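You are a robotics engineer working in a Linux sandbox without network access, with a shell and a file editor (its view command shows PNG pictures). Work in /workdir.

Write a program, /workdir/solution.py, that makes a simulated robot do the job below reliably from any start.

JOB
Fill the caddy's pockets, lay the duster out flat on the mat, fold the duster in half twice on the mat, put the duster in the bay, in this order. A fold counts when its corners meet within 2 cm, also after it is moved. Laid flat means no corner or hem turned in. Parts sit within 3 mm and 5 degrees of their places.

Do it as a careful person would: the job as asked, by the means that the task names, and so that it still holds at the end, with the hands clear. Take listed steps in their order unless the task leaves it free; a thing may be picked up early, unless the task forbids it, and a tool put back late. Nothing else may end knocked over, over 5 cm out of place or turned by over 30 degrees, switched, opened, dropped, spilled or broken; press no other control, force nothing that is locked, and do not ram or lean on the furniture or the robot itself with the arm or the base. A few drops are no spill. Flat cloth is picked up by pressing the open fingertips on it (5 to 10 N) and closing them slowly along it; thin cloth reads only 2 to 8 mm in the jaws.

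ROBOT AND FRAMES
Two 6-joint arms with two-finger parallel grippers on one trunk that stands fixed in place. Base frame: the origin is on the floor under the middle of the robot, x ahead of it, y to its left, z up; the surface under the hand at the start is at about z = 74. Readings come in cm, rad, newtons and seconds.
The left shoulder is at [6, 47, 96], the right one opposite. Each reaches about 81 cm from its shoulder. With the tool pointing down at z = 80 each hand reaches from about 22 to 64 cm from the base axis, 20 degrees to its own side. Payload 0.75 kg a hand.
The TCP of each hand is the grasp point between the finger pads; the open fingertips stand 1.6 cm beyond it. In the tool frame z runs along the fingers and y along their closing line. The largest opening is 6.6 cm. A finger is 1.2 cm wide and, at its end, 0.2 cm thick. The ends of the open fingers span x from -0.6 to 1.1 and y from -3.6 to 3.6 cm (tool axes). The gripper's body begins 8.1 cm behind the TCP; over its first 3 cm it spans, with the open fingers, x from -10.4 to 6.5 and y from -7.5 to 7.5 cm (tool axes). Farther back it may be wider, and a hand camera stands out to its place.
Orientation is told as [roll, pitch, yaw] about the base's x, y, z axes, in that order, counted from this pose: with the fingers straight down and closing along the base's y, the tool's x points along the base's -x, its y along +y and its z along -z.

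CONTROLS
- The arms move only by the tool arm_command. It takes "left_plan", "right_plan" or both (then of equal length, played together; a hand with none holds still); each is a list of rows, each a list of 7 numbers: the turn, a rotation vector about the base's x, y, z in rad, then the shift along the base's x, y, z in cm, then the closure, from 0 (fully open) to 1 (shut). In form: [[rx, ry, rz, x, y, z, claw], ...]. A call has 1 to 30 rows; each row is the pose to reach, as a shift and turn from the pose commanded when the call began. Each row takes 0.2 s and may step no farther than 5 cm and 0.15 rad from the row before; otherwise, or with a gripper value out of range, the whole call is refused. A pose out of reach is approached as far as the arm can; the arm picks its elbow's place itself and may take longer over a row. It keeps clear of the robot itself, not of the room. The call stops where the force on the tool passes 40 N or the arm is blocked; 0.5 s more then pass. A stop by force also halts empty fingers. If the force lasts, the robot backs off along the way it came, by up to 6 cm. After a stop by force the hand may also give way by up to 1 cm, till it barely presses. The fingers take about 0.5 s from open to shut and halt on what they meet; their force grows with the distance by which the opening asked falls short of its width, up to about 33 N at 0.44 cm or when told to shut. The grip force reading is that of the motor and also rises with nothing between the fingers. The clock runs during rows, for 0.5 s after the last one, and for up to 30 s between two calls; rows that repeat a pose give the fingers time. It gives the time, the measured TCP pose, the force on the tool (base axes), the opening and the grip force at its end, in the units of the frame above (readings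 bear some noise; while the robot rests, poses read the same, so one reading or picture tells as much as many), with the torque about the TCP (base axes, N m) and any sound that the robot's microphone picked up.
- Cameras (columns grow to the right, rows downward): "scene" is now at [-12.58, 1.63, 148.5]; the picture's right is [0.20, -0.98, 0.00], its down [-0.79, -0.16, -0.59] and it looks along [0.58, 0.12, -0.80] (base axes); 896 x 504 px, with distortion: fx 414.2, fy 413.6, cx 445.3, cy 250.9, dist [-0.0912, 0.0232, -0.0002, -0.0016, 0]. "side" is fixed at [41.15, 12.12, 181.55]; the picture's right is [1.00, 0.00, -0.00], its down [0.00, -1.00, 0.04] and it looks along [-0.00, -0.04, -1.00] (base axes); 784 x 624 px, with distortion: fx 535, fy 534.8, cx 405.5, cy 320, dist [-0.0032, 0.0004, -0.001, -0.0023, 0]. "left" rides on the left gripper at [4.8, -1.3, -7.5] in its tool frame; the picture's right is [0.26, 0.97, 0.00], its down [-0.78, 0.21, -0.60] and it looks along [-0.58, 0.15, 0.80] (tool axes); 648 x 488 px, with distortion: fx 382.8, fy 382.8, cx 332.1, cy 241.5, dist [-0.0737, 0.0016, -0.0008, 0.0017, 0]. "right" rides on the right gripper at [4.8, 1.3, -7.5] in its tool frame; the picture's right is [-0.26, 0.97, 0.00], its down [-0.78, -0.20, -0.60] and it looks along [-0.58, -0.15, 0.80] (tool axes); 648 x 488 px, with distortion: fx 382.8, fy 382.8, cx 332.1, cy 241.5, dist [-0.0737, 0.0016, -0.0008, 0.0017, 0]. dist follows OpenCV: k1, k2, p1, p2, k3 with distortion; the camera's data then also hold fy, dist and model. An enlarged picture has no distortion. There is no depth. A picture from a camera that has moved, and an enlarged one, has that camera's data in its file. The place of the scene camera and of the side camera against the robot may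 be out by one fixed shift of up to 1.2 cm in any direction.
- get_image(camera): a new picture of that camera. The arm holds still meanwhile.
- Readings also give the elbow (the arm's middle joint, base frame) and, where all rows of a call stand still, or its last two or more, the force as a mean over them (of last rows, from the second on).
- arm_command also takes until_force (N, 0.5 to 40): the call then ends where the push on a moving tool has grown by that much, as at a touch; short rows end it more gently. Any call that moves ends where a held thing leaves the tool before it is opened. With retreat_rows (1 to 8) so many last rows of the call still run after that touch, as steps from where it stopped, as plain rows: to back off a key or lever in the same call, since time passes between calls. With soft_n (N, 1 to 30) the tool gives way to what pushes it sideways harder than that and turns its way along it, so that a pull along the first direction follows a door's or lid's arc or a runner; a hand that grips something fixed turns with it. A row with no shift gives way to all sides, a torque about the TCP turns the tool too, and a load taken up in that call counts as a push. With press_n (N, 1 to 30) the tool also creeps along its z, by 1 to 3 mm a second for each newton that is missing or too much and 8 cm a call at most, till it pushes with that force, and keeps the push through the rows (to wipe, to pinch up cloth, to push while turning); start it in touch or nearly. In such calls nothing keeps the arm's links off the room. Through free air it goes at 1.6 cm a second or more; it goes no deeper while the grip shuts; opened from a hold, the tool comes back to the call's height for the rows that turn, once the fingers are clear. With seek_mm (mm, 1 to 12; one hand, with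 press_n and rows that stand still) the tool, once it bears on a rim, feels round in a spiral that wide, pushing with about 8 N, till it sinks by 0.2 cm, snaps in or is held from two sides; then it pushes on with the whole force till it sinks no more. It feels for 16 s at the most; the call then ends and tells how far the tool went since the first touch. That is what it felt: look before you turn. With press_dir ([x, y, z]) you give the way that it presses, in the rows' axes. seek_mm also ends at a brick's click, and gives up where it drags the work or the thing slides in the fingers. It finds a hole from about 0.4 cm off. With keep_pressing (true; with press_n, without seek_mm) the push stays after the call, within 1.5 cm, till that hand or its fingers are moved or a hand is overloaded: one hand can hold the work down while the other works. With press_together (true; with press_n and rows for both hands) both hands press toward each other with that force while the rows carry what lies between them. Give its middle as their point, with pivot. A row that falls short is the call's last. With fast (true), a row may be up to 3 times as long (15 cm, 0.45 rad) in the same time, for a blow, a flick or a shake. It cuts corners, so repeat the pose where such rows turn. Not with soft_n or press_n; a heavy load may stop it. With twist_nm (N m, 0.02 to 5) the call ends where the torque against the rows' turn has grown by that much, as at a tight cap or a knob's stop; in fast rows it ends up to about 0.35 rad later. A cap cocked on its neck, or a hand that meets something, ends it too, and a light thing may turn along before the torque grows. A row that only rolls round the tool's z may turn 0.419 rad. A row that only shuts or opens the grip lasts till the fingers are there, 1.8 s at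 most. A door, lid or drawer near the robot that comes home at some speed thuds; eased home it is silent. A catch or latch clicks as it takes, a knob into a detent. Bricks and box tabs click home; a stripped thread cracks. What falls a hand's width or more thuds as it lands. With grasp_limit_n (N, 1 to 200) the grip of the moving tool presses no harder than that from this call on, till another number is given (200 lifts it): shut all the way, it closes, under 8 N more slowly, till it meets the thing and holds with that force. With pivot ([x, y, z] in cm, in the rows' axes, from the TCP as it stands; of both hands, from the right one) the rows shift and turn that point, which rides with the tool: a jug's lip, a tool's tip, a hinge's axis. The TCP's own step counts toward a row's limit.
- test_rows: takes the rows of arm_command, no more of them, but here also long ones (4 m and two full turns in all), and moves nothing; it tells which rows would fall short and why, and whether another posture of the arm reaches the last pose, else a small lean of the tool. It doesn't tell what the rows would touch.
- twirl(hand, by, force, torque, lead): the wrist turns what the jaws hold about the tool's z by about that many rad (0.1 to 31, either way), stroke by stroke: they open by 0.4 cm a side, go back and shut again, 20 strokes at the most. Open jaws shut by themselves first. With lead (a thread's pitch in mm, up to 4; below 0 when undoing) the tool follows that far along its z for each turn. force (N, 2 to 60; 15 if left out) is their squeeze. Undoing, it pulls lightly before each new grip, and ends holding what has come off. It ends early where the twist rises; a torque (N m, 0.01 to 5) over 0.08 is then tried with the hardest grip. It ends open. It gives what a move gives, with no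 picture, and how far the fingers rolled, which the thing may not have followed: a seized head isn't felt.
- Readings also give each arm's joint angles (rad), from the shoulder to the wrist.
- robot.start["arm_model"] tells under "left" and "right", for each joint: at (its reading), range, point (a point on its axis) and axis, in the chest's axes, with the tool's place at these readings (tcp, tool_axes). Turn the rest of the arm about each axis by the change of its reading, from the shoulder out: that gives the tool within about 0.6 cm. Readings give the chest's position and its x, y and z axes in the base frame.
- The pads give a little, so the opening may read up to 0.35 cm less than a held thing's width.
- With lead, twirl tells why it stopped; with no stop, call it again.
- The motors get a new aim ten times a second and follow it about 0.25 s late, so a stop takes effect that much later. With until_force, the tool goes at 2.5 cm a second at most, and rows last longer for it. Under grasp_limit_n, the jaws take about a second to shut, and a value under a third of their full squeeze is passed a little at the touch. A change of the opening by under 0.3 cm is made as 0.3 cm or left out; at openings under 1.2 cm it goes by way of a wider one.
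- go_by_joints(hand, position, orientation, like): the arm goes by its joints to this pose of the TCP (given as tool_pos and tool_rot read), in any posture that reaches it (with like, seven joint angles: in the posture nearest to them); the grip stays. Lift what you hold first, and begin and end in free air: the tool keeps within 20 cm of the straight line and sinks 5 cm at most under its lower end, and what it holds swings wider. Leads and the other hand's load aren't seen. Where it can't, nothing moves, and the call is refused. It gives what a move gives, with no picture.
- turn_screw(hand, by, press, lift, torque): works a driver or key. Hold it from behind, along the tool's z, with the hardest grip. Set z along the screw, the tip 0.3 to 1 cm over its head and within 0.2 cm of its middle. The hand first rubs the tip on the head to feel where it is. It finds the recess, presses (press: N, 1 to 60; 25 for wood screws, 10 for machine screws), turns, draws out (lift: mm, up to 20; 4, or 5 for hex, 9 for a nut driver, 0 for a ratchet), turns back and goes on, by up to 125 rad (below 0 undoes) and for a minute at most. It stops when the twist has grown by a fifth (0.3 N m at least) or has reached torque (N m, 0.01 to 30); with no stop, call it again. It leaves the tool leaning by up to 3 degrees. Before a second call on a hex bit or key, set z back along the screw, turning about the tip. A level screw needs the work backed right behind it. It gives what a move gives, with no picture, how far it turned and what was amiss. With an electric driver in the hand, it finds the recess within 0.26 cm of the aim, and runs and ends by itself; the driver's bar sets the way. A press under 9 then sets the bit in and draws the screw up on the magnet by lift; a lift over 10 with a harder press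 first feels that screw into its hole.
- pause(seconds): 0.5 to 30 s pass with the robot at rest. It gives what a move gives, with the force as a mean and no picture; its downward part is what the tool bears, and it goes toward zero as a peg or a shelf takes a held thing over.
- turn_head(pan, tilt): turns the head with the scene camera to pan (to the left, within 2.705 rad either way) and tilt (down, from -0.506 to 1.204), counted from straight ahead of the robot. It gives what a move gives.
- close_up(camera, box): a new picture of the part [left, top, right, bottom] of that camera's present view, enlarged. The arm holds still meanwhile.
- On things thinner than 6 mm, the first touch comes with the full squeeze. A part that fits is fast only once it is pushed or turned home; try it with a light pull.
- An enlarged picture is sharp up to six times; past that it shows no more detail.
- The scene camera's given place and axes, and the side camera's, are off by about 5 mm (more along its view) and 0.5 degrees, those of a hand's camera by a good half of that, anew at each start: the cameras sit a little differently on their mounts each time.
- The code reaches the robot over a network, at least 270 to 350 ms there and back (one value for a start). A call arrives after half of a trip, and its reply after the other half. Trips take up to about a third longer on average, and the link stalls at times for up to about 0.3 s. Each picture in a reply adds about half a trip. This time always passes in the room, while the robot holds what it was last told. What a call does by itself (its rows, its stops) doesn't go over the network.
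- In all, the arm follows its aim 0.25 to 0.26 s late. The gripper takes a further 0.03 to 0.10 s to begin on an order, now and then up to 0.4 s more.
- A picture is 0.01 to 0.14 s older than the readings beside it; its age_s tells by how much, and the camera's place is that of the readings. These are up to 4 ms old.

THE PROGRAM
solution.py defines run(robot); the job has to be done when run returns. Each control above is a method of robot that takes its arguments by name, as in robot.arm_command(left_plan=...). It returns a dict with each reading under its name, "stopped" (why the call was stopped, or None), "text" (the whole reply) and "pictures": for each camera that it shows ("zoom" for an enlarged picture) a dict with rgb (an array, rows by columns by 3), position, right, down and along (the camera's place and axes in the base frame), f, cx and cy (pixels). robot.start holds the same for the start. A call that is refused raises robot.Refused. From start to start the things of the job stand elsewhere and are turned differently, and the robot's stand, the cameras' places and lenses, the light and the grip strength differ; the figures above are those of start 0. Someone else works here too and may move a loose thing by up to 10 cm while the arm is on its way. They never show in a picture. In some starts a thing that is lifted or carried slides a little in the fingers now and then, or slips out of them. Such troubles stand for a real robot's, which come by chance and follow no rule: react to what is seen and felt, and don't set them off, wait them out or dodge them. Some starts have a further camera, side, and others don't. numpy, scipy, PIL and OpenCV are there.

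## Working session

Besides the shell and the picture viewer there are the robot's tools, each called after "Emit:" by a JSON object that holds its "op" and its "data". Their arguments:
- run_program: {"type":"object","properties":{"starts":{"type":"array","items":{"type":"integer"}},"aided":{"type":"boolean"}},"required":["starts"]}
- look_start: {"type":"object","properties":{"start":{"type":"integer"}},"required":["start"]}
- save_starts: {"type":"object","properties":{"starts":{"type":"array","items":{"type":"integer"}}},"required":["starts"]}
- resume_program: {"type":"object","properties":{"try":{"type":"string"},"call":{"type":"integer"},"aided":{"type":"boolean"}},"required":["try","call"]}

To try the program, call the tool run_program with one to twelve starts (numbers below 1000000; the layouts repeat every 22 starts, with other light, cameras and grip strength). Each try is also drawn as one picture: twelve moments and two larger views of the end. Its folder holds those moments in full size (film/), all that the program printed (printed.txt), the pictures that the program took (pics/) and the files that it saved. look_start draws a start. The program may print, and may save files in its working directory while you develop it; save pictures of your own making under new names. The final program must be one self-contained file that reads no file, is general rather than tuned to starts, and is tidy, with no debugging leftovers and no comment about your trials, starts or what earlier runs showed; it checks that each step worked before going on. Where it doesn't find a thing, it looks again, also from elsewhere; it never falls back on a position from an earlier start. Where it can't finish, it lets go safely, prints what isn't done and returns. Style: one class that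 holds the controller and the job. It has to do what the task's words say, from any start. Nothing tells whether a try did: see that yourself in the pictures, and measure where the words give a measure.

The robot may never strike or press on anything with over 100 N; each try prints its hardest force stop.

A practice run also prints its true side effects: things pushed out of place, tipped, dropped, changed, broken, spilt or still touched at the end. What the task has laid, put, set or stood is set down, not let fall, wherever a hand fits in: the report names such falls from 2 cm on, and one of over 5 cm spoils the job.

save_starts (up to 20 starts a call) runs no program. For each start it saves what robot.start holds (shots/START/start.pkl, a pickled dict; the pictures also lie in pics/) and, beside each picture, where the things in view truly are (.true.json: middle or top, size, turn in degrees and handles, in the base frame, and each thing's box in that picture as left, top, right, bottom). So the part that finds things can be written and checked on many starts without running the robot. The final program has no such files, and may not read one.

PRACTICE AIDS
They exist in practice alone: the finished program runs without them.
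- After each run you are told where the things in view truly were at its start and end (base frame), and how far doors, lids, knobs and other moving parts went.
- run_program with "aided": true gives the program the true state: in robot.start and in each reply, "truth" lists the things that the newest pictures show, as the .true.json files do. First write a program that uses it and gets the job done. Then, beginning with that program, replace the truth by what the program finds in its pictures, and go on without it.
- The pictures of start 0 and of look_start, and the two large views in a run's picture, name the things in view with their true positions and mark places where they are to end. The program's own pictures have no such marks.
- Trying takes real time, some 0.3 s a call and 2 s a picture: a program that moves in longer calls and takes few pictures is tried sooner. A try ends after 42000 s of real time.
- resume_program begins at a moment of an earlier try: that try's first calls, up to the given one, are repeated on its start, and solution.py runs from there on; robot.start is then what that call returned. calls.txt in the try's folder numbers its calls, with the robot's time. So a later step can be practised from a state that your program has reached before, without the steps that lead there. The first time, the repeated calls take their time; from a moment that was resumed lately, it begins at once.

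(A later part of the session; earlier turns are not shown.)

```bash
cd /workdir; cat src/d_ctrl.py; cat dev/x1.py; cat dev/dbg.py; cat dev/cl3.py dev/full.py; cat dev/st2.py dev/ps.py
```

```text
# ---------------------------------------------------------------- the job

class CaddyJob:
    """The controller of the two arms and the cameras, and the job that they do."""

    def __init__(self, robot):
        self.robot = robot
        self.state = robot.start
        chest = np.array(self.state["chest position"], float)
        self.arms = {hand: arm_shape(self.state["arm_model"][hand], chest, SIDE[hand]) for hand in SIDE}
        self.aim = {hand: self.reading(hand) for hand in SIDE}
        self.gap = {hand: self.state[hand + "_opening"] for hand in SIDE}
        self.frame = {name: view_of(picture) for name, picture in self.state["pictures"].items()}
        self.scene_fix = (np.eye(3), np.zeros(3))
        self.shots = {hand: [] for hand in SIDE}
        self.mat = None
        self.caddy = None
        self.found = {}
        self.doubted = set()
        self.handled = Counter()
        self.laid = None
        self.dice = np.random.default_rng(0)

    # ------------------------------------------------------------ moving

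    def call(self, control, **arguments):
        reply = getattr(self.robot, control)(**arguments)
        if "left_tool_pos" in reply:
            self.state = reply
        return reply

    def note(self, text):
        print(text)

    def reading(self, hand):
        return (np.array(self.state[hand + "_tool_pos"], float),
                Rotation.from_euler("xyz", self.state[hand + "_tool_rot"]).as_matrix() @ DOWNWARD)

    def pose(self, hand):
        """Where the tool really is."""
        return true_pose(self.arms[hand], *self.reading(hand))

    def goal(self, hand):
        """Where the tool is told to be; it trails this by friction and load."""
        return true_pose(self.arms[hand], *self.aim[hand])

    def opening(self, hand):
        return self.state[hand + "_opening"]

    def travel(self, paths, speed=18.0, rows=1, rest=0, **options):
        """Lead hands through waypoints (place, axes, gap); None keeps a value. True unless stopped."""
        route = [{hand: (*self.goal(hand), self.gap[hand]) for hand in paths}]
        for points in zip(*paths.values()):
            ends = {hand: [old if new is None else new for old, new in zip(route[-1][hand], (*point, None, None, None))]
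                    for hand, point in zip(paths, points)}
            route += rows_between(self.arms, route[-1], ends, speed * ROW_TIME, 0.13, rows)
        plan, last = [], {hand: (*self.aim[hand], self.gap[hand]) for hand in paths}
        for row in route[1:]:
            ends = {hand: (*motor_pose(self.arms[hand], place, axes), gap) for hand, (place, axes, gap) in row.items()}
            plan += rows_between(self.arms, last, ends, 4.9, 0.146, 1)
            last = ends
        plan += plan[-1:] * rest
        return all(self.play(plan[first:first + 30], options) for first in range(0, len(plan), 30))

    def play(self, rows, options):
        plans = {hand + "_plan": [] for hand in rows[0]}
        for row in rows:
            for hand, (place, axes, gap) in row.items():
                change = np.r_[turn_of(axes @ self.aim[hand][1].T), place - self.aim[hand][0]]
                plans[hand + "_plan"].append([*change.tolist(), float(np.clip(1 - gap / FULL_GAP, 0, 1))])
        reply = self.call("arm_command", **plans, **options)
        stopped = reply["stopped"] or "out of reach" in reply["text"]
        if stopped:
            self.call("pause", seconds=0.5)
        for hand, (place, axes, gap) in rows[-1].items():
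            self.aim[hand] = self.reading(hand) if stopped else (place, axes)
            self.gap[hand] = gap
        return not stopped

    def move(self, hand, place=None, axes=None, gap=None, **options):
        return self.travel({hand: [(place, axes, gap)]}, **options)

    def shift(self, hand, offset, **options):
        return self.move(hand, self.goal(hand)[0] + offset, **options)

    def making_up(self, hand, pose):
        """The command for a pose, with what the tool now lacks of its command added."""
        now, goal = self.pose(hand), self.goal(hand)
        return goal[0] + pose[0] - now[0], pose[1] @ now[1].T @ goal[1]

    def steer(self, hand, pose, **options):
        return self.move(hand, *self.making_up(hand, pose), rest=1, **options)

    def park(self, *hands):
        """Take hands up and out of the scene camera's view of the table."""
        paths = {}
        for hand in hands:
            place, axes = self.goal(hand)
            home = self.arms[hand].shoulder + [24.0, 6.0 * SIDE[hand], 6.0]
            above = np.r_[place[:2], max(place[2], TABLE + 15)]
            paths[hand] = [(above, axes), (), (home, tool_axes(0.0), FULL_GAP)]
        self.travel(paths, speed=22, rest=1)
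        for hand in hands:
            if norm(self.reading(hand)[0] - self.aim[hand][0]) > 1.2:
                self.call("pause", seconds=0.5)
                self.aim[hand] = self.reading(hand)

    # ------------------------------------------------------------ looking

    def grab(self, camera, box=None):
        if box is None:
            self.frame[camera] = view_of(self.call("get_image", camera=camera)["pictures"][camera])
            return self.frame[camera]
        return view_of(self.call("close_up", camera=camera, box=box)["pictures"]["zoom"])

    def levelled(self, view):
        rotation, shift = self.scene_fix
        return posed(view, view.place + shift, rotation @ view.axes)

    def scene(self, points=None):
        """A picture of the scene camera: all of its view, or enlarged round these points."""
        if points is None:
            return self.levelled(self.grab("scene"))
        whole = self.levelled(self.frame["scene"])
        pixels = project(whole, points).reshape(-1, 2)
        size = np.array(whole.rgb.shape[1::-1])
        low = np.clip(pixels.min(0), 0, size - 40)
        high = np.clip(pixels.max(0), low + 39, size)
        return self.levelled(self.grab("scene", [int(value) for value in np.r_[low, high]]))

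    def shoot(self, hand):
        return Bag(view=self.grab(hand), reading=self.reading(hand))

    def glance(self, hand):
        return hand_view(self.arms[hand], self.shoot(hand))

    # ------------------------------------------------------------ calibrating

    def find_table(self):
        """Face the mat and level the scene camera on it."""
        for pan, tilt in ((-0.1, 0.9), (0.4, 0.8), (-0.6, 0.8), (0.0, 0.6)):
            self.call("turn_head", pan=pan, tilt=tilt)
            self.call("pause", seconds=0.5)
            self.mat = find_mat(self.scene())
            if self.mat is None:
                continue
            view = self.scene(at_height(square(self.mat.centre, 22), 0.0))
            found = align_to_mat(view, self.mat, at_height(self.mat.centre, 0.0), True)
            if found:
                self.scene_fix = (found[0].axes @ view.axes.T, found[0].place - view.place)
                return True
        return False

    def mat_viewpoints(self, hand, count):
        """Poses, as unlike one another as can be, from which the hand's camera sees the mat."""
        arm, rng, poses = self.arms[hand], np.random.default_rng(0), []
        for _ in range(4000):
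            place = at_height(self.mat.centre + rng.uniform([-22, -40], [12, 40]), rng.uniform(17, 27))
            axes = tool_axes(heading(place - arm.shoulder) + rng.uniform(-1.3, 1.3), rng.uniform(-0.3, 0.7))
            sight = axes @ [-0.45, 0, 0.89]
            spot = place[:2] - sight[:2] * (place[2] - TABLE + 3) / sight[2]
            if (np.abs(spot - self.mat.centre).max() < 14 and place[0] > 27 and place[1] * SIDE[hand] > -14
                    and reaches(arm, place, axes, 1.5)):
                poses.append((place, axes))
        angles = np.array([inverse(arm, *pose) for pose in poses]) * [2, 1, 1, 1, 1, 0.6]
        chosen = [int(norm(angles - np.median(angles, 0)).argmin())]
        while len(chosen) < count:
            chosen.append(int(norm(angles[:, None] - angles[chosen]).min(1).argmax()))
        order = chosen[:1]
        while len(order) < count:
            order.append(min(set(chosen) - set(order), key=lambda k: norm(angles[k] - angles[order[-1]])))
        return [poses[k] for k in order]

    def refit_arm(self, hand):
        """Find the joint offsets, base shift and camera mount that explain all pictures of the mat."""
        arm, shots = self.arms[hand], self.shots[hand]
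        doubt = np.repeat([0.04, 0.04, 0.9, 0.3, 0.006], 3)

        def residuals(errors):
            parts = [errors / doubt]
            for shot in shots:
                view = hand_view(arm, shot, errors)
                parts += [turn_of(view.axes @ shot.true.axes.T) / 0.0015, (view.place - shot.true.place) / 0.06]
            return np.concatenate(parts)

        fit = least_squares(residuals, arm.errors, loss="soft_l1", f_scale=2.0, x_scale=doubt)
        arm.errors = fit.x
        return float(np.median(np.abs(fit.fun[15:])))

    def calibrate(self, hand):
        arm = self.arms[hand]
        for place, axes in self.mat_viewpoints(hand, 8):
            self.move(hand, place, axes, FULL_GAP, speed=22, rest=3)
            shot = self.shoot(hand)
            found = align_to_mat(hand_view(arm, shot), self.mat, self.pose(hand)[0], len(self.shots[hand]) < 3)
            if found:
                shot.true = found[0]
                self.shots[hand].append(shot)
                spread = self.refit_arm(hand)
        return len(self.shots[hand]) >= 5 and spread < 1.5
from full import *
import job
LAND={'A':(2,4.5,4.5),'B':(2,0,9),'C':(1,6.7,0),'D':(3.5,2.25,8),'E':(0,2.25,5)}
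class X(F3):
    limit=3300
    def blocks(s,besides=None): return []
    def work_centre(s,on_mat=True): return super().work_centre(True)
    def late(s): return time.time()-s.t0>s.limit
    def corners(s): return s.to_table(s.truth['duster']['own_corners'])
    def err(s,tag):
        C=s.corners(); t=s.truth['duster']; s.note('ERR',tag,'max %.1f'%norm(C[:,None]-C[None]).max(),'top %.1f'%(t['top_z']-74),*[c for c in C-np.r_[C.mean(0)[:2],74]])
    def reaching(s,hand,spot,height,yaw,lean=0.,roll=0.):
        spot=at_height(spot,height); out=unit((spot-s.arms[hand].shoulder)[:2]); twist=wrap(heading(out)-yaw)
        more=np.arange(lean,.8,.08) if abs(twist)<1.1 and not roll else []
        opts=[(0.,0.,l) for l in more]+[(t,sh,more[-1] if len(more) else lean) for t,sh in sorted(product(np.arange(0,.1 if roll else 1.2,.04),(0,.1,.25)),key=lambda c:c[0]+3*c[1])]
        for short in np.arange(0,30,1.5):
            for tilt,share,l in opts:
                axes=turn(tilt*np.r_[-across(out),0])@turn(np.r_[roll*toward(yaw),0])@tool_axes(yaw+share*twist,l)
                pose=tip_pose(spot-np.r_[short*out,0],axes)
                if reaches(s.arms[hand],*pose) and s.is_clear(*pose,0.): return pose
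            if roll: return s.reaching(hand,spot,height,yaw,lean,np.sign(roll)*max(abs(roll)-.1,0))
        return s.goal(hand)
    def spread(s,way,on_mat):
        v=s.lands[s.handled['spread']%len(s.lands)]; s.handled['spread']+=1; o,f,d=LAND[v]; s.note('SPREAD',way,on_mat,v)
        centre,width,way=s.work_centre(),s.hand_span()+.8,np.array([way,0])
        s.hang_between(centre-8*way,width,30.); width=s.pull_taut(centre-8*way,width,30.)
        hem=centre+CLOTH/2*way; end=hem-(.3+f+d)*way
        s.carry(s.apart([(hem-33*way,width,27.)]),rest=3)
        s.lay_down(s.apart([(p,width,h) for p,h in((hem-20*way,14),(end+(o-1.5)*way,5.5),(end+o*way,4.2),(end,1.))]))
        s.note('  down',*[f"{h[0]} {s.tip(h)} o={s.opening(h)}" for h in SIDE])
        s.correct({h:(s.pose(h)[0]+(TABLE+.15-s.tip(h)[2])*UP,s.pose(h)[1]) for h in SIDE},.3)
        s.travel({h:[(s.goal(h)[0]+np.r_[(f-2.25)*way,0],None,4.5)] for h in SIDE},rows=4,rest=1)
        if d: s.travel({h:[(s.goal(h)[0]+np.r_[d*way+[0,.5*SIDE[h]],0],)] for h in SIDE},speed=8,rest=1,press_n=3,press_dir=[0,0,-1])
        s.park(*SIDE); s.laid=[hem-4.8*way+[0,side*width/2] for side in(1,-1)]
    def fold_lengthwise(s,poses):
        roll,over,sweep=s.f1; s.note('FOLD1',s.f1); C0=s.corners()
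        if not s.pinch(poses): s.smooth_out(SIDE,[0,0]); return
        width=s.hand_span()+.8+s.wide
        end=np.array([np.clip(42,*(s.mat.centre[0]+np.array([-8,8])))-5.,s.work_centre()[1]])
        s.hang_between(end+[16,0],width,15.5,speed=10,rest=3)
        P=s.apart([(end+[b,0],width,h) for b,h in((12,12),(1.5-over,4.5),(-over,3.2),(0,1.))])
        s.lay_down({h:[(*p[:3],.12 if roll else p[3],SIDE[h]*roll*k) for p,k in zip(P[h],(.3,1,1,1))] for h in SIDE},10)
        s.note('  down',*[f"{h[0]} {s.tip(h)} z={s.pose(h)[1][:,2]}" for h in SIDE])
        s.let_go(SIDE,np.array([-sweep,0])); s.laid=[end+[0,side*width/2] for side in(1,-1)]
        o=np.argsort(-C0[:,0]); s.far=sorted(o[:2],key=lambda k:-C0[k,1]); s.near=sorted(o[2:],key=lambda k:-C0[k,1])
    def err1(s,tag):
        C=s.corners(); E=[C[b]-C[a] for a,b in zip(s.far,s.near)]; s.note('ERR',tag,*E,'top %.1f'%(s.truth['duster']['top_z']-74)); return E
    def nudge(s,shape):
        C=s.corners(); poses={}; drags={}
        for h,a,b in zip(SIDE,s.far,s.near):
            drags[h]=(C[a]-C[b])*[1,1,0]; spot=C[b][:2]+[-6.,-2.2*SIDE[h]]
            poses[h]=s.stance(h,at_height(spot,.5),-SIDE[h]*np.pi/2,.3,0.)
        if not all(poses.values()): s.note('no nudge'); return
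        s.come_down(poses,1.)
        s.travel({h:[(),(),(),(s.goal(h)[0]+drags[h]+.4*unit(drags[h]),)] for h in SIDE},speed=3,rest=2,press_n=2,press_dir=[0,0,-1]); s.park(*SIDE)
    def fold_across(s,shape):
        deep,lift,roll=s.f2; s.note('FOLD2',s.f2)
        hand=L if shape.centre[1]>5 else R_; out=toward(shape.yaw); middle=shape.centre+0.0*across(out)
        crease=s.stance(hand,at_height(middle-(shape.size[0]/2-deep)*out,.3),shape.yaw,gap=6.5)
        if not(crease and s.pinch({hand:crease},6.5,shape.centre)): s.park(hand); return
        s.travel({hand:[(crease[0]+lift*UP,),(crease[0]+.6*UP,),(None,None,2.),(crease[0]+8*UP,)]},speed=7); s.glance(hand); s.park(hand)
        r=s.see_shape(); C=s.corners(); s.note('ERR ridge',*[C[b]-C[a] for a,b in zip(s.far,s.near)],'lower %.1f upper %.1f'%(norm(C[s.far[0]]-C[s.far[1]]),norm(C[s.near[0]]-C[s.near[1]])),'top %.1f'%(s.truth['duster']['top_z']-74))
        h=max(.45,s.truth['duster']['top_z']-74-3.2); s.straddle(hand,s.stance(hand,at_height(middle,min(h,1.2)),shape.yaw),4.5)
        if not s.holds_cloth(hand): s.park(hand); return
        end=np.array([middle[0],s.work_centre()[1]-2]); roll=roll*(hand==R_)
        s.carry({hand:[(middle,11.,shape.yaw),(end+[0,15],15.5,0.)]},speed=10,rest=3); s.scene(box(s.tip(hand),16,6.))
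        s.lay_down({hand:[(end+[0,b],h,0.,0.,roll*k) for b,h,k in((11,12,.5),(1.5,5,1),(0,3.5,1),(0,1.2,1))]},10)
        s.note('  down',s.tip(hand),s.pose(hand)[1][:,2]); s.let_go([hand],np.array([0,-3.5]))
        s.laid=[end+[side*CLOTH/4,0] for side in(1,-1)]
    def fake_bay(s,shape):
        start=s.tip(R_)[:2]; end=np.array([start[0]+2,s.mat.centre[1]-15])
        s.carry({R_:[(start+[.5,-3],4.,shape.yaw),(end+[0,8],7.,0.)]},speed=10)
        s.lay_down({R_:[(end+[0,3.5],5.,0.),(end,2.,0.)]},8); s.let_go([R_],np.array([0,-1.]))
    def cycle(s):
        while not s.late():
            duster=s.see_duster(); shape=fit_rectangle(duster.outline); poses=s.first_fold_pinches(shape)
            if not poses:
                s.largest,s.stuck=(duster.area,0) if duster.area>s.largest+20 else (s.largest,s.stuck+1)
                s.open_further(duster,shape,s.stuck); continue
            s.largest=s.stuck=0
            s.fold_lengthwise(poses); shape=s.see_shape(); E=s.err1('fold1')
            if s.do_nudge and max(map(norm,E))<4: s.nudge(shape); shape=s.see_shape(); E=s.err1('nudged')
            if max(map(norm,E))>3: continue
            s.fold_across(shape); shape=s.see_shape(); s.err('fold2')
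            if is_packet(shape) and s.scoop(shape):
                s.fake_bay(shape); shape=s.see_shape(); s.err('moved')
        s.see_duster()
V={7:('AB',(0,0,3.5),(.5,4,0),0,0), 9:('BC',(.52,0,3.5),(.5,4,.7),0,0), 10:('CD',(.52,1.5,3.5),(0.,4,.7),0,0), 11:('DE',(.52,0,3.5),(1.,7,0),1,0),
   13:('EA',(0,1.5,3.5),(.5,7,.7),0,1), 14:('AC',(.52,0,3.5),(0.,7,0),0,1), 16:('BD',(.52,1.5,3.5),(.5,4,0),1,1), 19:('CE',(0,0,3.5),(1.,4,.7),1,1),
   6:('DA',(.52,0,3.5),(0.,4,0),0,0), 8:('EB',(.52,1.5,3.5),(.5,7,0),0,1), 12:('CA',(0,1.5,3.5),(1.,4,0),1,0), 15:('AD',(.3,0,3.5),(.5,4,0),0,1)}
def main(j):
    j.lands,j.f1,j.f2,j.do_nudge,j.wide=V[start_no()]; j.plan={}; j.largest=j.stuck=0
    setup(j); j.cycle()
import sys,time,pickle,os
from job import *
np.set_printoptions(precision=2, suppress=True, linewidth=200)
cv2.setNumThreads(1)
class Dbg(CaddyJob):
    def __init__(s,robot):
        s.out=open('log.txt','w'); s.n=0; s.t0=time.time(); s.truth={}; s.log=[]; s.tag=None
        st=robot.start
        if 'arm_model' not in st:
            s.robot=robot; return
        s.keep(st); super().__init__(robot)
    def keep(s,r):
        for t in r.get('truth') or []: s.truth[t['name']]=t
    def call(s,c,**k):
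        r=super().call(c,**k); s.n+=1; s.keep(r)
        if r.get('stopped') and 'until_force' not in k: s.note('   STOPPED '+str(r['stopped']))
        if c in('get_image','close_up'):
            P=next(iter(r['pictures'].values()))
            s.log.append(dict(n=s.n,cam=k['camera'],tag=s.tag,pic={a:b for a,b in P.items() if a!='rgb'},read={a:b for a,b in s.state.items() if a not in('pictures','text','truth')},truth=dict(s.truth),fix=s.scene_fix,arms={h:Bag(**vars(a)) for h,a in s.arms.items()},mat=s.mat,gap=dict(s.gap)))
            pickle.dump(s.log,open('log.pkl','wb'))
        return r
    def note(s,*a): print(f"[{s.n}|p{len(s.log)}|t{s.state['t']:.0f}|r{time.time()-s.t0:.0f}]",*a,file=s.out,flush=True)
    def show(s,tag,*hs):
        s.note(tag,*(f"{h[0]}: p={s.pose(h)[0]} e={s.pose(h)[0]-s.goal(h)[0]} F={s.state[h+'_wrist_force']} o={s.opening(h)} g={s.state[h+'_grasp_force']}" for h in hs))
    def side(s,pts):
        w=s.frame['side']; px=project(w,pts).reshape(-1,2); size=np.array(w.rgb.shape[1::-1])
        lo=np.clip(px.min(0),0,size-40); hi=np.clip(px.max(0),lo+39,size)
        return s.grab('side',[int(v) for v in np.r_[lo,hi]])
    def save(s,name=None):
        d={k:v for k,v in vars(s).items() if k not in('robot','out','log','shots')}
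        pickle.dump(d,open(name or f'state{s.n}.pkl','wb')); s.note('saved state')
    def restore(s,name):
        st=s.robot.start; vars(s).update(pickle.load(open(name,'rb'))); s.t0=time.time(); s.shots={h:[] for h in SIDE}
    def off(s):
        "table frame minus true frame, at the mat"
        return np.r_[s.mat.centre-np.array(s.truth['mat']['top'][:2]),0]
    def to_table(s,P):
        P=np.array(P,float); m=np.array(s.truth['mat']['top']); return (P-m)@about_z(s.mat.yaw).T+at_height(s.mat.centre,0.)
    def dus(s,tag=''):
        d=s.truth['duster']; s.note('duster',tag,d['own_corners'],'open',d['lies_open'],'top',d['top_z']); return s.to_table(d['own_corners'])
def box(c,r,h=0.):
    return at_height(np.array(c)[:2]+r*np.array([[1,1],[1,-1],[-1,1],[-1,-1.]]),h)
def loadlog(run):
    import glob
    run=sorted(glob.glob(f'/workdir/runs/{run}' if 'start' in run else f'/workdir/runs/{run}*'))[0]
    log=pickle.load(open(run+'/log.pkl','rb')); fs=[f for f in sorted(glob.glob(run+'/pics/*.png'),key=lambda f:int(os.path.basename(f).split('_')[0])) if not os.path.basename(f).startswith('000')]
    for e,f in zip(log,fs): e['file']=f
    return log
def getview(e):
    v=view_of({**e['pic'],'rgb':cv2.imread(e['file'])[:,:,::-1].copy()}); h=e['cam']
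    if h=='scene': return posed(v,v.place+e['fix'][1],e['fix'][0]@v.axes)
    if h=='side': return v
    return hand_view(e['arms'][h],Bag(view=v,reading=getread(e,h)))
def getread(e,h): return np.array(e['read'][h+'_tool_pos']),Rotation.from_euler('xyz',e['read'][h+'_tool_rot']).as_matrix()@DOWNWARD
def getpose(e,h): return true_pose(e['arms'][h],*getread(e,h))
def totable(e,P):
    m=np.array(e['truth']['mat']['top']); return (np.array(P,float)-m)@about_z(e['mat'].yaw).T+at_height(e['mat'].centre,0.)
L,R_=LEFT,RIGHT
def start_no(): 
    import re
    return int(re.search(r'start(\d+)',os.getcwd()).group(1))
def setup(j):
    f=f'/workdir/cache/{start_no()}.pkl'; os.makedirs('/workdir/cache',exist_ok=True)
    j.park(L,R_)
    if os.path.exists(f):
        j.mat,j.scene_fix,errs,j.frame['scene']=pickle.load(open(f,'rb')); j.call('turn_head',pan=-0.1,tilt=0.9)
        for h in SIDE: j.arms[h].errors=errs[h]
    else:
        assert j.find_table()
        for h in (R_,L):
            j.tag='cal'; ok=j.calibrate(h); a=j.arms[h].errors
            j.note(h,ok,len(j.shots[h]),'%.2f'%j.refit_arm(h),np.degrees(a[:6]),a[6:12],np.degrees(a[12:])); j.park(h)
        j.frame['scene'].maps.clear()
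        pickle.dump((j.mat,j.scene_fix,{h:j.arms[h].errors for h in SIDE},j.frame['scene']),open(f,'wb'))
    j.tag=None
def guarded(cls,body):
    def run(robot):
        import traceback
        j=cls(robot)
        try: body(j)
        except Exception: traceback.print_exc(file=j.out); j.out.flush(); print('EXC')
    return run
from dbg import *
import job
class D3(Dbg):
    def play(s,rows,o):
        ok=super().play(rows,o)
        if 'short' in s.state['text']: s.note('   SHORT',' | '.join(l for l in s.state['text'].split('\n') if 'short' in l)[:300])
        return ok
    def take_up(s,hs):
        super().take_up(hs); s.note('  up',*[f"{h[0]} {s.tip(h)} o={s.opening(h)} g={s.state[h+'_grasp_force']}" for h in hs])
    def come_down(s,poses,*a):
        super().come_down(poses,*a)
        for h,(p,R) in poses.items(): s.plan.setdefault(h,p+tip_offset(R)); s.plan.setdefault(h+'y',R[:,1])
        s.dump()
        s.note('  at',*[f"{h[0]} e={s.pose(h)[0]-p} lean={np.degrees(np.arcsin(-R[2,0])):.0f} F={s.state[h+'_wrist_force'][2]}" for h,(p,R) in poses.items()])
    def smooth_out(s,hs,*a):
        s.note('  down',*[f"{h[0]} {s.tip(h)} o={s.opening(h)}" for h in hs]); super().smooth_out(hs,*a)
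    def pull_taut(s,*a):
        w=super().pull_taut(*a); s.note('  width %.1f'%w); return w
    def best_pair(s,*a):
        b=super().best_pair(*a); s.note('pair',b and (round(b.merit,2),b.way)); return b
    def see_duster(s):
        d=super().see_duster(); s.plan={}; s.log[-1]['plan']=s.plan; s.log[-1]['laid']=s.laid; s.log[-1]['tag']='duster'; s.dump()
        r=fit_rectangle(d.outline); t=s.truth.get('duster'); x=''
        if t:
            C=np.array(t['own_corners']); D=norm(C[:,None]-C[None]); x=f'true {t["lies_open"]} top {t["top_z"]-74:.1f} {[round(float(D[i,k]),1) for i,k in((0,1),(1,2),(2,3),(3,0),(0,2),(1,3))]}'
        s.note(f'LOOK {d.area/CLOTH**2:.2f} at',r.centre-s.mat.centre,r.size,'%.0f'%np.degrees(r.yaw),r.blunt,'%.2f'%r.stray,x); s.save(f's{s.n}.pkl'); return d
    def dump(s): pickle.dump(s.log,open('log.pkl','wb'))
    def save(s,name):
        for v in s.frame.values(): v.maps.clear()
        pickle.dump({k:v for k,v in vars(s).items() if k not in('robot','out','log','shots')},open(name,'wb'))
    def cloth_loop(s,n,folds=0):
        for k in range(n):
            d=s.see_duster(); r=fit_rectangle(d.outline)
            if folds==2 and r.size.max()<19: break
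            if folds>=1 and has_shape(r,CLOTH/2,CLOTH,1.5): s.note('FOLD2'); s.fold_across(r); folds=2; continue
            p=s.first_fold_pinches(r)
            if p: s.note('FOLD1'); s.fold_lengthwise(p); folds=1; continue
            folds=0; s.open_further(d,s.laid is None)
        else: s.see_duster()
from pa import *
class F3(P3):
    def see_duster(s):
        s.tag='x'; d=super().see_duster(); s.tag='x'; return d
    def mark(s,t):
        s.note(t); s.save(f's{s.n}.pkl')
    def fold_lengthwise(s,p): s.note('FOLD1'); super().fold_lengthwise(p)
    def fold_across(s,p): s.note('FOLD2'); super().fold_across(p)
    def trail(s,d,h,g): s.note('TRAIL',h); super().trail(d,h,g)
    def spread(s,*a): s.note('SPREAD',*a); super().spread(*a)
    def turn_out(s,*a): s.note('TURNOUT',a[2]); return super().turn_out(*a)
    def scoop(s,p): s.note('SCOOP'); return super().scoop(p)
    def straddle(s,h,*a):
        s.glance(h); super().straddle(h,*a); s.glance(h)
    def is_stowed(s):
        ok=super().is_stowed(); t=s.truth.get('duster')
        if t: C=np.array(t['own_corners']); s.note('STOWED',ok,'%.1f'%norm(C[:,None]-C[None]).max(),t['own_corners'],t['top_z'])
        return ok
    def calibrate(s,h):
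        s.tag='cal'; ok=super().calibrate(h); s.note(h,ok,len(s.shots[h])); return ok
    def locate_caddy(s):
        return super().locate_caddy()
def whole(j):
    j.plan={}; j.note('DONE',j.work())
import sys; sys.path.insert(0,'/workdir/dev')
from states import *
num=sys.argv[1]; cols=int(sys.argv[2]); n=1680//cols; ims=[]
for k in sys.argv[3:]:
    k,_,sel=k.partition(':'); E=[e for e in loadlog(f'{num}_start{k}') if e['tag']=='duster']
    if sel: a,b=map(int,sel.split('-')); E=[e for e in E if a<=e['n']<=b]
    t=[tile(e,n,n/46,k) for e in E]; ims+=t
    if not sel: ims+=[np.zeros((n,n,3),np.uint8)]*(-len(ims)%cols)
ims+=[np.zeros((n,n,3),np.uint8)]*(-len(ims)%cols)
cv2.imwrite('/workdir/v/s.png',np.vstack([np.hstack(ims[i:i+cols]) for i in range(0,len(ims),cols)]))
"sheet of raw pictures: ps.py NNN cols start:a-b[:cams] ..."
import sys; sys.path.insert(0,'/workdir/dev')
from dbg import *
num=sys.argv[1]; cols=int(sys.argv[2]); w=1680//cols; h=w*3//4; ims=[]
for k in sys.argv[3:]:
    k,sel,*cams=k.split(':'); a,b=map(int,sel.split('-'))
    for e in loadlog(f'{num}_start{k}'):
        if a<=e['n']<=b and (not cams or e['cam'][0] in cams[0] or e['tag'] in cams[0].split(',')):
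            im=cv2.imread(e['file']); f=min(w/im.shape[1],h/im.shape[0]); im=cv2.resize(im,None,fx=f,fy=f,interpolation=cv2.INTER_AREA)[:h,:w]
            t=np.zeros((h,w,3),np.uint8); t[:im.shape[0],:im.shape[1]]=im
            for c,th in(((0,0,0),3),((255,255,255),1)): cv2.putText(t,f"{k} n{e['n']} {e['cam'][0]} {e['tag']}",(3,14),0,.5,c,th)
            ims.append(t)
ims+=[np.zeros((h,w,3),np.uint8)]*(-len(ims)%cols)
cv2.imwrite('/workdir/v/s.png',np.vstack([np.hstack(ims[i:i+cols]) for i in range(0,len(ims),cols)]))
```

```bash
cd /workdir; cat dev/states.py; python3 dev/st2.py 050 9 7 15
```

```text
import sys,glob; sys.path.insert(0,'/workdir/dev')
from dbg import *
def tile(e,n=250,s=4.6,label=''):
    v=getview(e); d=find_duster(v,square(e["mat"].centre,[25,62])); c=d.centre if d else e['mat'].centre; g=(np.arange(n)-n/2)/s
    P=np.stack(np.broadcast_arrays(c[0]-g[:,None],c[1]-g[None,:],74.2),-1)
    im=np.nan_to_num(sample(cv2.GaussianBlur(v.rgb,(0,0),1.),project(v,P))).astype(np.uint8)[:,:,::-1].copy()
    px=lambda q:(int(n/2-(q[1]-c[1])*s),int(n/2-(q[0]-c[0])*s))
    if 'duster' in e['truth']:
        for k,q in enumerate(totable(e,e['truth']['duster']['own_corners'])):
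            p=px(on_level(v,project(v,np.array(q)),.2)); cv2.circle(im,p,2,(0,0,255),-1); cv2.putText(im,str(k),p,0,.4,(0,0,255),1)
    if d:
        for t in outline_tips(d,e.get('laid')): cv2.circle(im,px(t.spot),int(1+8*t.odds),(255,255,255),1)
    pl=e.get('plan',{})
    for h,col in((L,(255,0,0)),(R_,(255,0,255))):
        if h in pl: cv2.line(im,px(pl[h]+2.25*pl[h+'y']),px(pl[h]-2.25*pl[h+'y']),col,2)
    cv2.putText(im,f"{label} n{e['n']} {d.area/858 if d else 0:.2f}",(3,14),0,.45,(0,0,0),3); cv2.putText(im,f"{label} n{e['n']} {d.area/858 if d else 0:.2f}",(3,14),0,.45,(255,255,255),1)
    return im
if __name__=='__main__':
    num=sys.argv[1] if sys.argv[1]!='last' else os.path.basename(sorted(glob.glob('/workdir/runs/*'))[-1])[:3]
    cols=int(sys.argv[2]); n=1680//cols; rows=[]; a=int(sys.argv[3]) if len(sys.argv)>3 else 0
    for run in sorted(glob.glob(f'/workdir/runs/{num}*')):
        run=os.path.basename(run); ims=[tile(e,n,n/50,run[9:]) for e in [e for e in loadlog(run) if e['tag']=='duster'][a:a+cols]]
        rows.append(np.hstack(ims+[np.zeros((n,n,3),np.uint8)]*(cols-len(ims))))
    cv2.imwrite('/workdir/v/s.png',np.vstack(rows))
```

View /workdir/v/s.png

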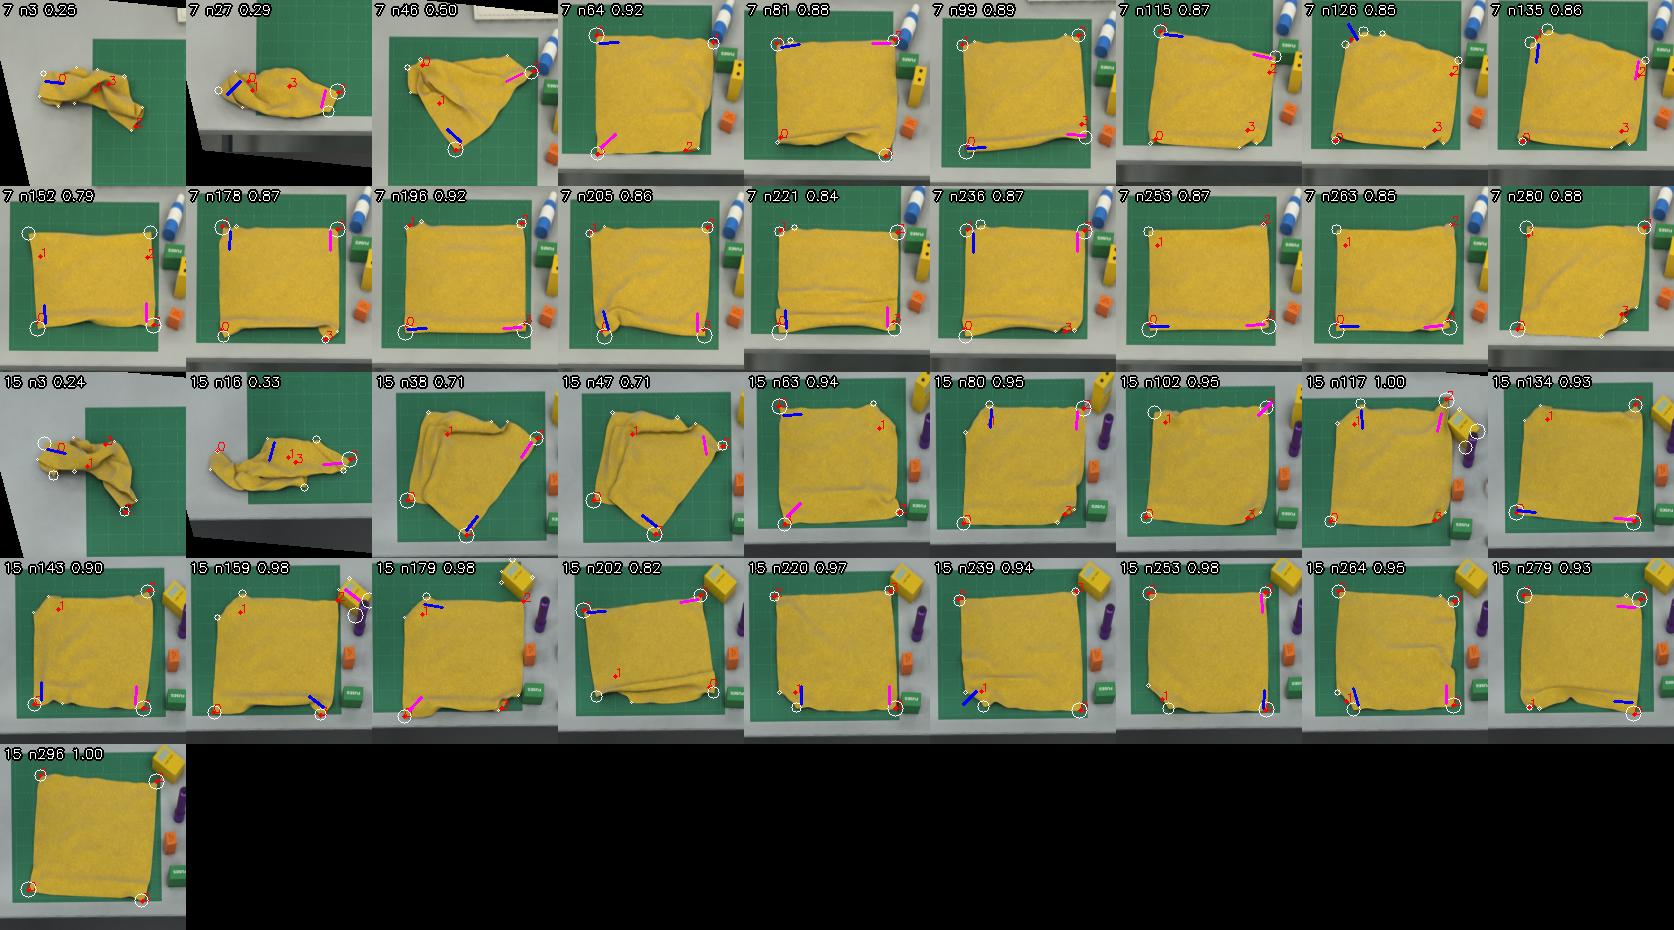

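```bash
cd /workdir; python3 dev/st2.py 050 9 10 11 19 16:0-200
```

```text
(no output)
```

View /workdir/v/s.png

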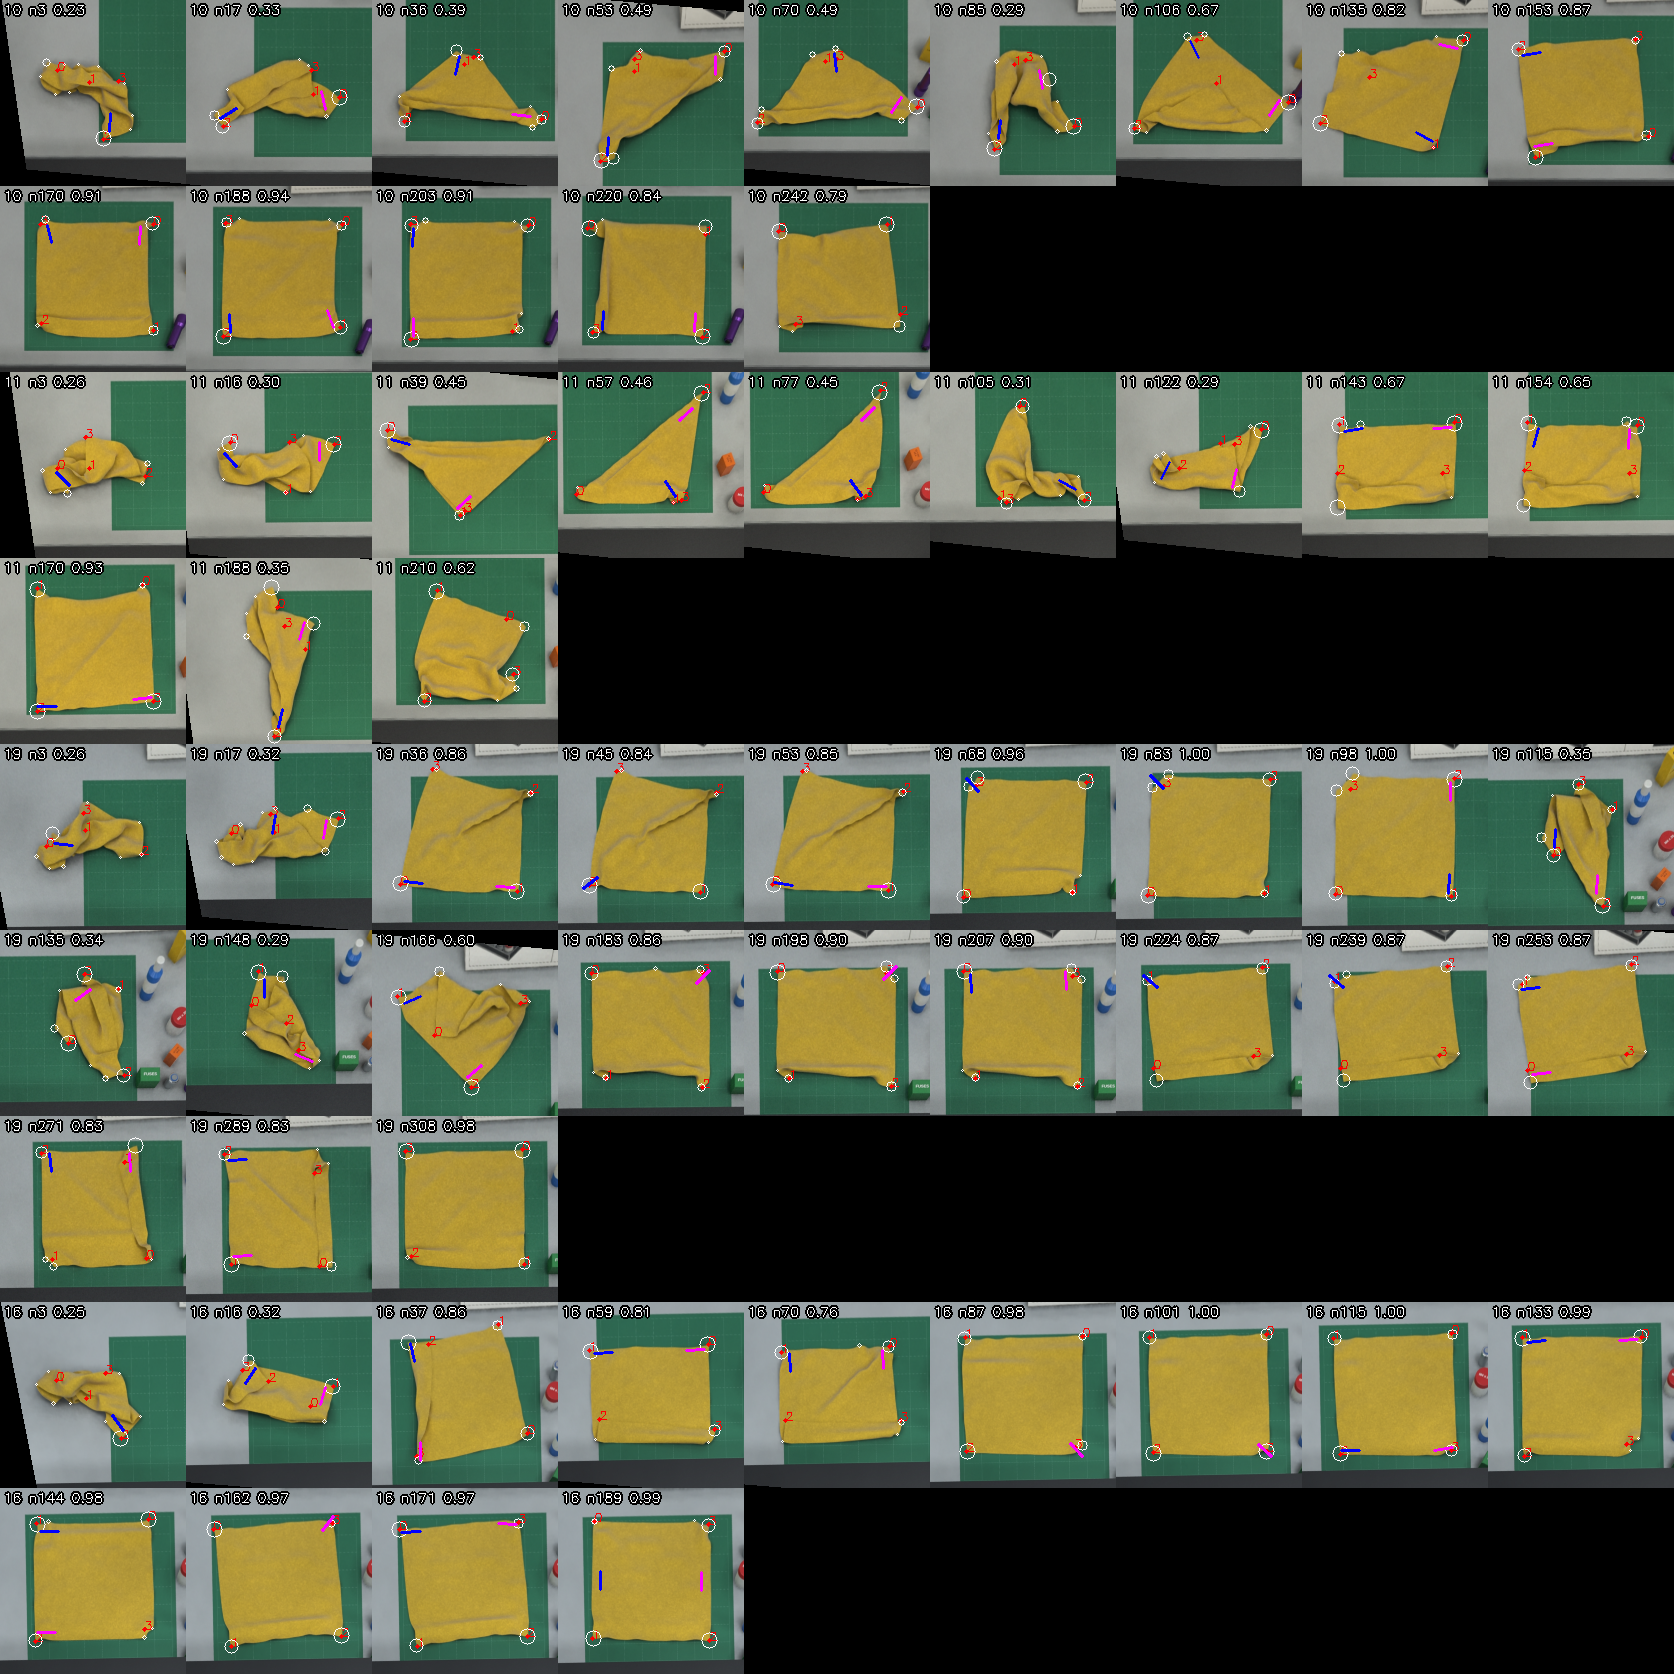

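```bash
cd /workdir; grep -E "EAR|FLIP|MISSED|no ear" runs/050*/log.txt | cut -c6-140
```

```text
050_start11/log.txt:[149|p8|t418|r2907] MISSED
050_start12/log.txt:[100|p6|t257|r1775] MISSED
050_start13/log.txt:[80|p5|t189|r1296] EAR b 1.7 true s 1.2 side -0.4 z 1.2
050_start15/log.txt:[43|p3|t115|r865] MISSED
050_start15/log.txt:[102|p7|t264|r1610] EAR b 1.3 true s 1.4 side 0.1 z 0.4
050_start15/log.txt:[139|p11|t350|r2009] MISSED
050_start15/log.txt:[239|p17|t592|r3262] EAR b 2.6 true s 5.0 side -0.8 z 0.1
050_start15/log.txt:[258|p20|t630|r3433] MISSED
050_start16/log.txt:[64|p4|t158|r1059] MISSED
050_start16/log.txt:[87|p6|t222|r1371] EAR b 1.7 true s 2.7 side -0.1 z 0.1
050_start16/log.txt:[101|p9|t257|r1490] EAR b 1.5 true s 1.4 side -0.1 z 0.1
050_start16/log.txt:[138|p13|t338|r1828] MISSED
050_start16/log.txt:[162|p15|t392|r2068] EAR b 1.4 true s 1.1 side 0.8 z 0.1
050_start19/log.txt:[41|p3|t105|r803] MISSED
050_start19/log.txt:[45|p4|t113|r836] EAR b 1.5 true s 1.3 side -0.2 z 0.1
050_start19/log.txt:[68|p7|t172|r1107] EAR b 1.5 true s 2.6 side 0.6 z 0.1
050_start19/log.txt:[83|p10|t203|r1228] EAR b 2.1 true s 3.7 side 0.4 z 0.1
050_start19/log.txt:[183|p18|t452|r2559] EAR b 1.5 true s 1.2 side -0.9 z 0.1
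050_start19/log.txt:[198|p21|t483|r2661] EAR b 2.0 true s 2.5 side -0.6 z 0.1
050_start19/log.txt:[207|p23|t502|r2700] FLIP
050_start19/log.txt:[224|p24|t543|r2879] EAR b 1.3 true s 1.1 side 0.0 z 0.1
050_start19/log.txt:[239|p27|t575|r3007] EAR b 1.8 true s 1.5 side -0.3 z 0.1
050_start6/log.txt:[40|p3|t106|r853] MISSED
050_start6/log.txt:[92|p7|t232|r1494] EAR b 2.2 true s 3.9 side 0.2 z 0.1
050_start6/log.txt:[118|p10|t296|r1761] EAR b 1.5 true s 3.5 side -1.3 z 0.1
050_start6/log.txt:[134|p13|t333|r1912] EAR b 2.1 true s 1.9 side 0.6 z 0.1
050_start6/log.txt:[143|p15|t351|r1956] FLIP
050_start6/log.txt:[160|p16|t390|r2152] EAR b 1.5 true s 2.9 side -0.5 z 2.2
050_start6/log.txt:[194|p20|t461|r2450] EAR b 1.4 true s 1.1 side -0.6 z 1.5
050_start7/log.txt:[120|p7|t305|r1821] MISSED
050_start7/log.txt:[126|p8|t316|r1853] EAR b 3.0 true s 3.1 side -1.2 z 0.1
050_start7/log.txt:[201|p13|t486|r2656] MISSED
050_start7/log.txt:[259|p17|t640|r3490] MISSED
050_start8/log.txt:[73|p5|t161|r964] EAR b 1.6 true s 2.4 side -0.0 z 0.1
050_start8/log.txt:[99|p8|t218|r1222] EAR b 2.7 true s 5.2 side 0.1 z 0.1
050_start8/log.txt:[108|p10|t238|r1272] FLIP
050_start8/log.txt:[245|p27|t549|r2954] MISSED
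050_start8/log.txt:[266|p29|t599|r3198] EAR b 1.7 true s 3.2 side -0.1 z 2.6
050_start8/log.txt:[299|p33|t676|r3535] EAR b 2.5 true s 2.0 side 1.1 z 0.9
050_start9/log.txt:[96|p8|t230|r1359] MISSED
050_start9/log.txt:[122|p10|t288|r1626] MISSED
```

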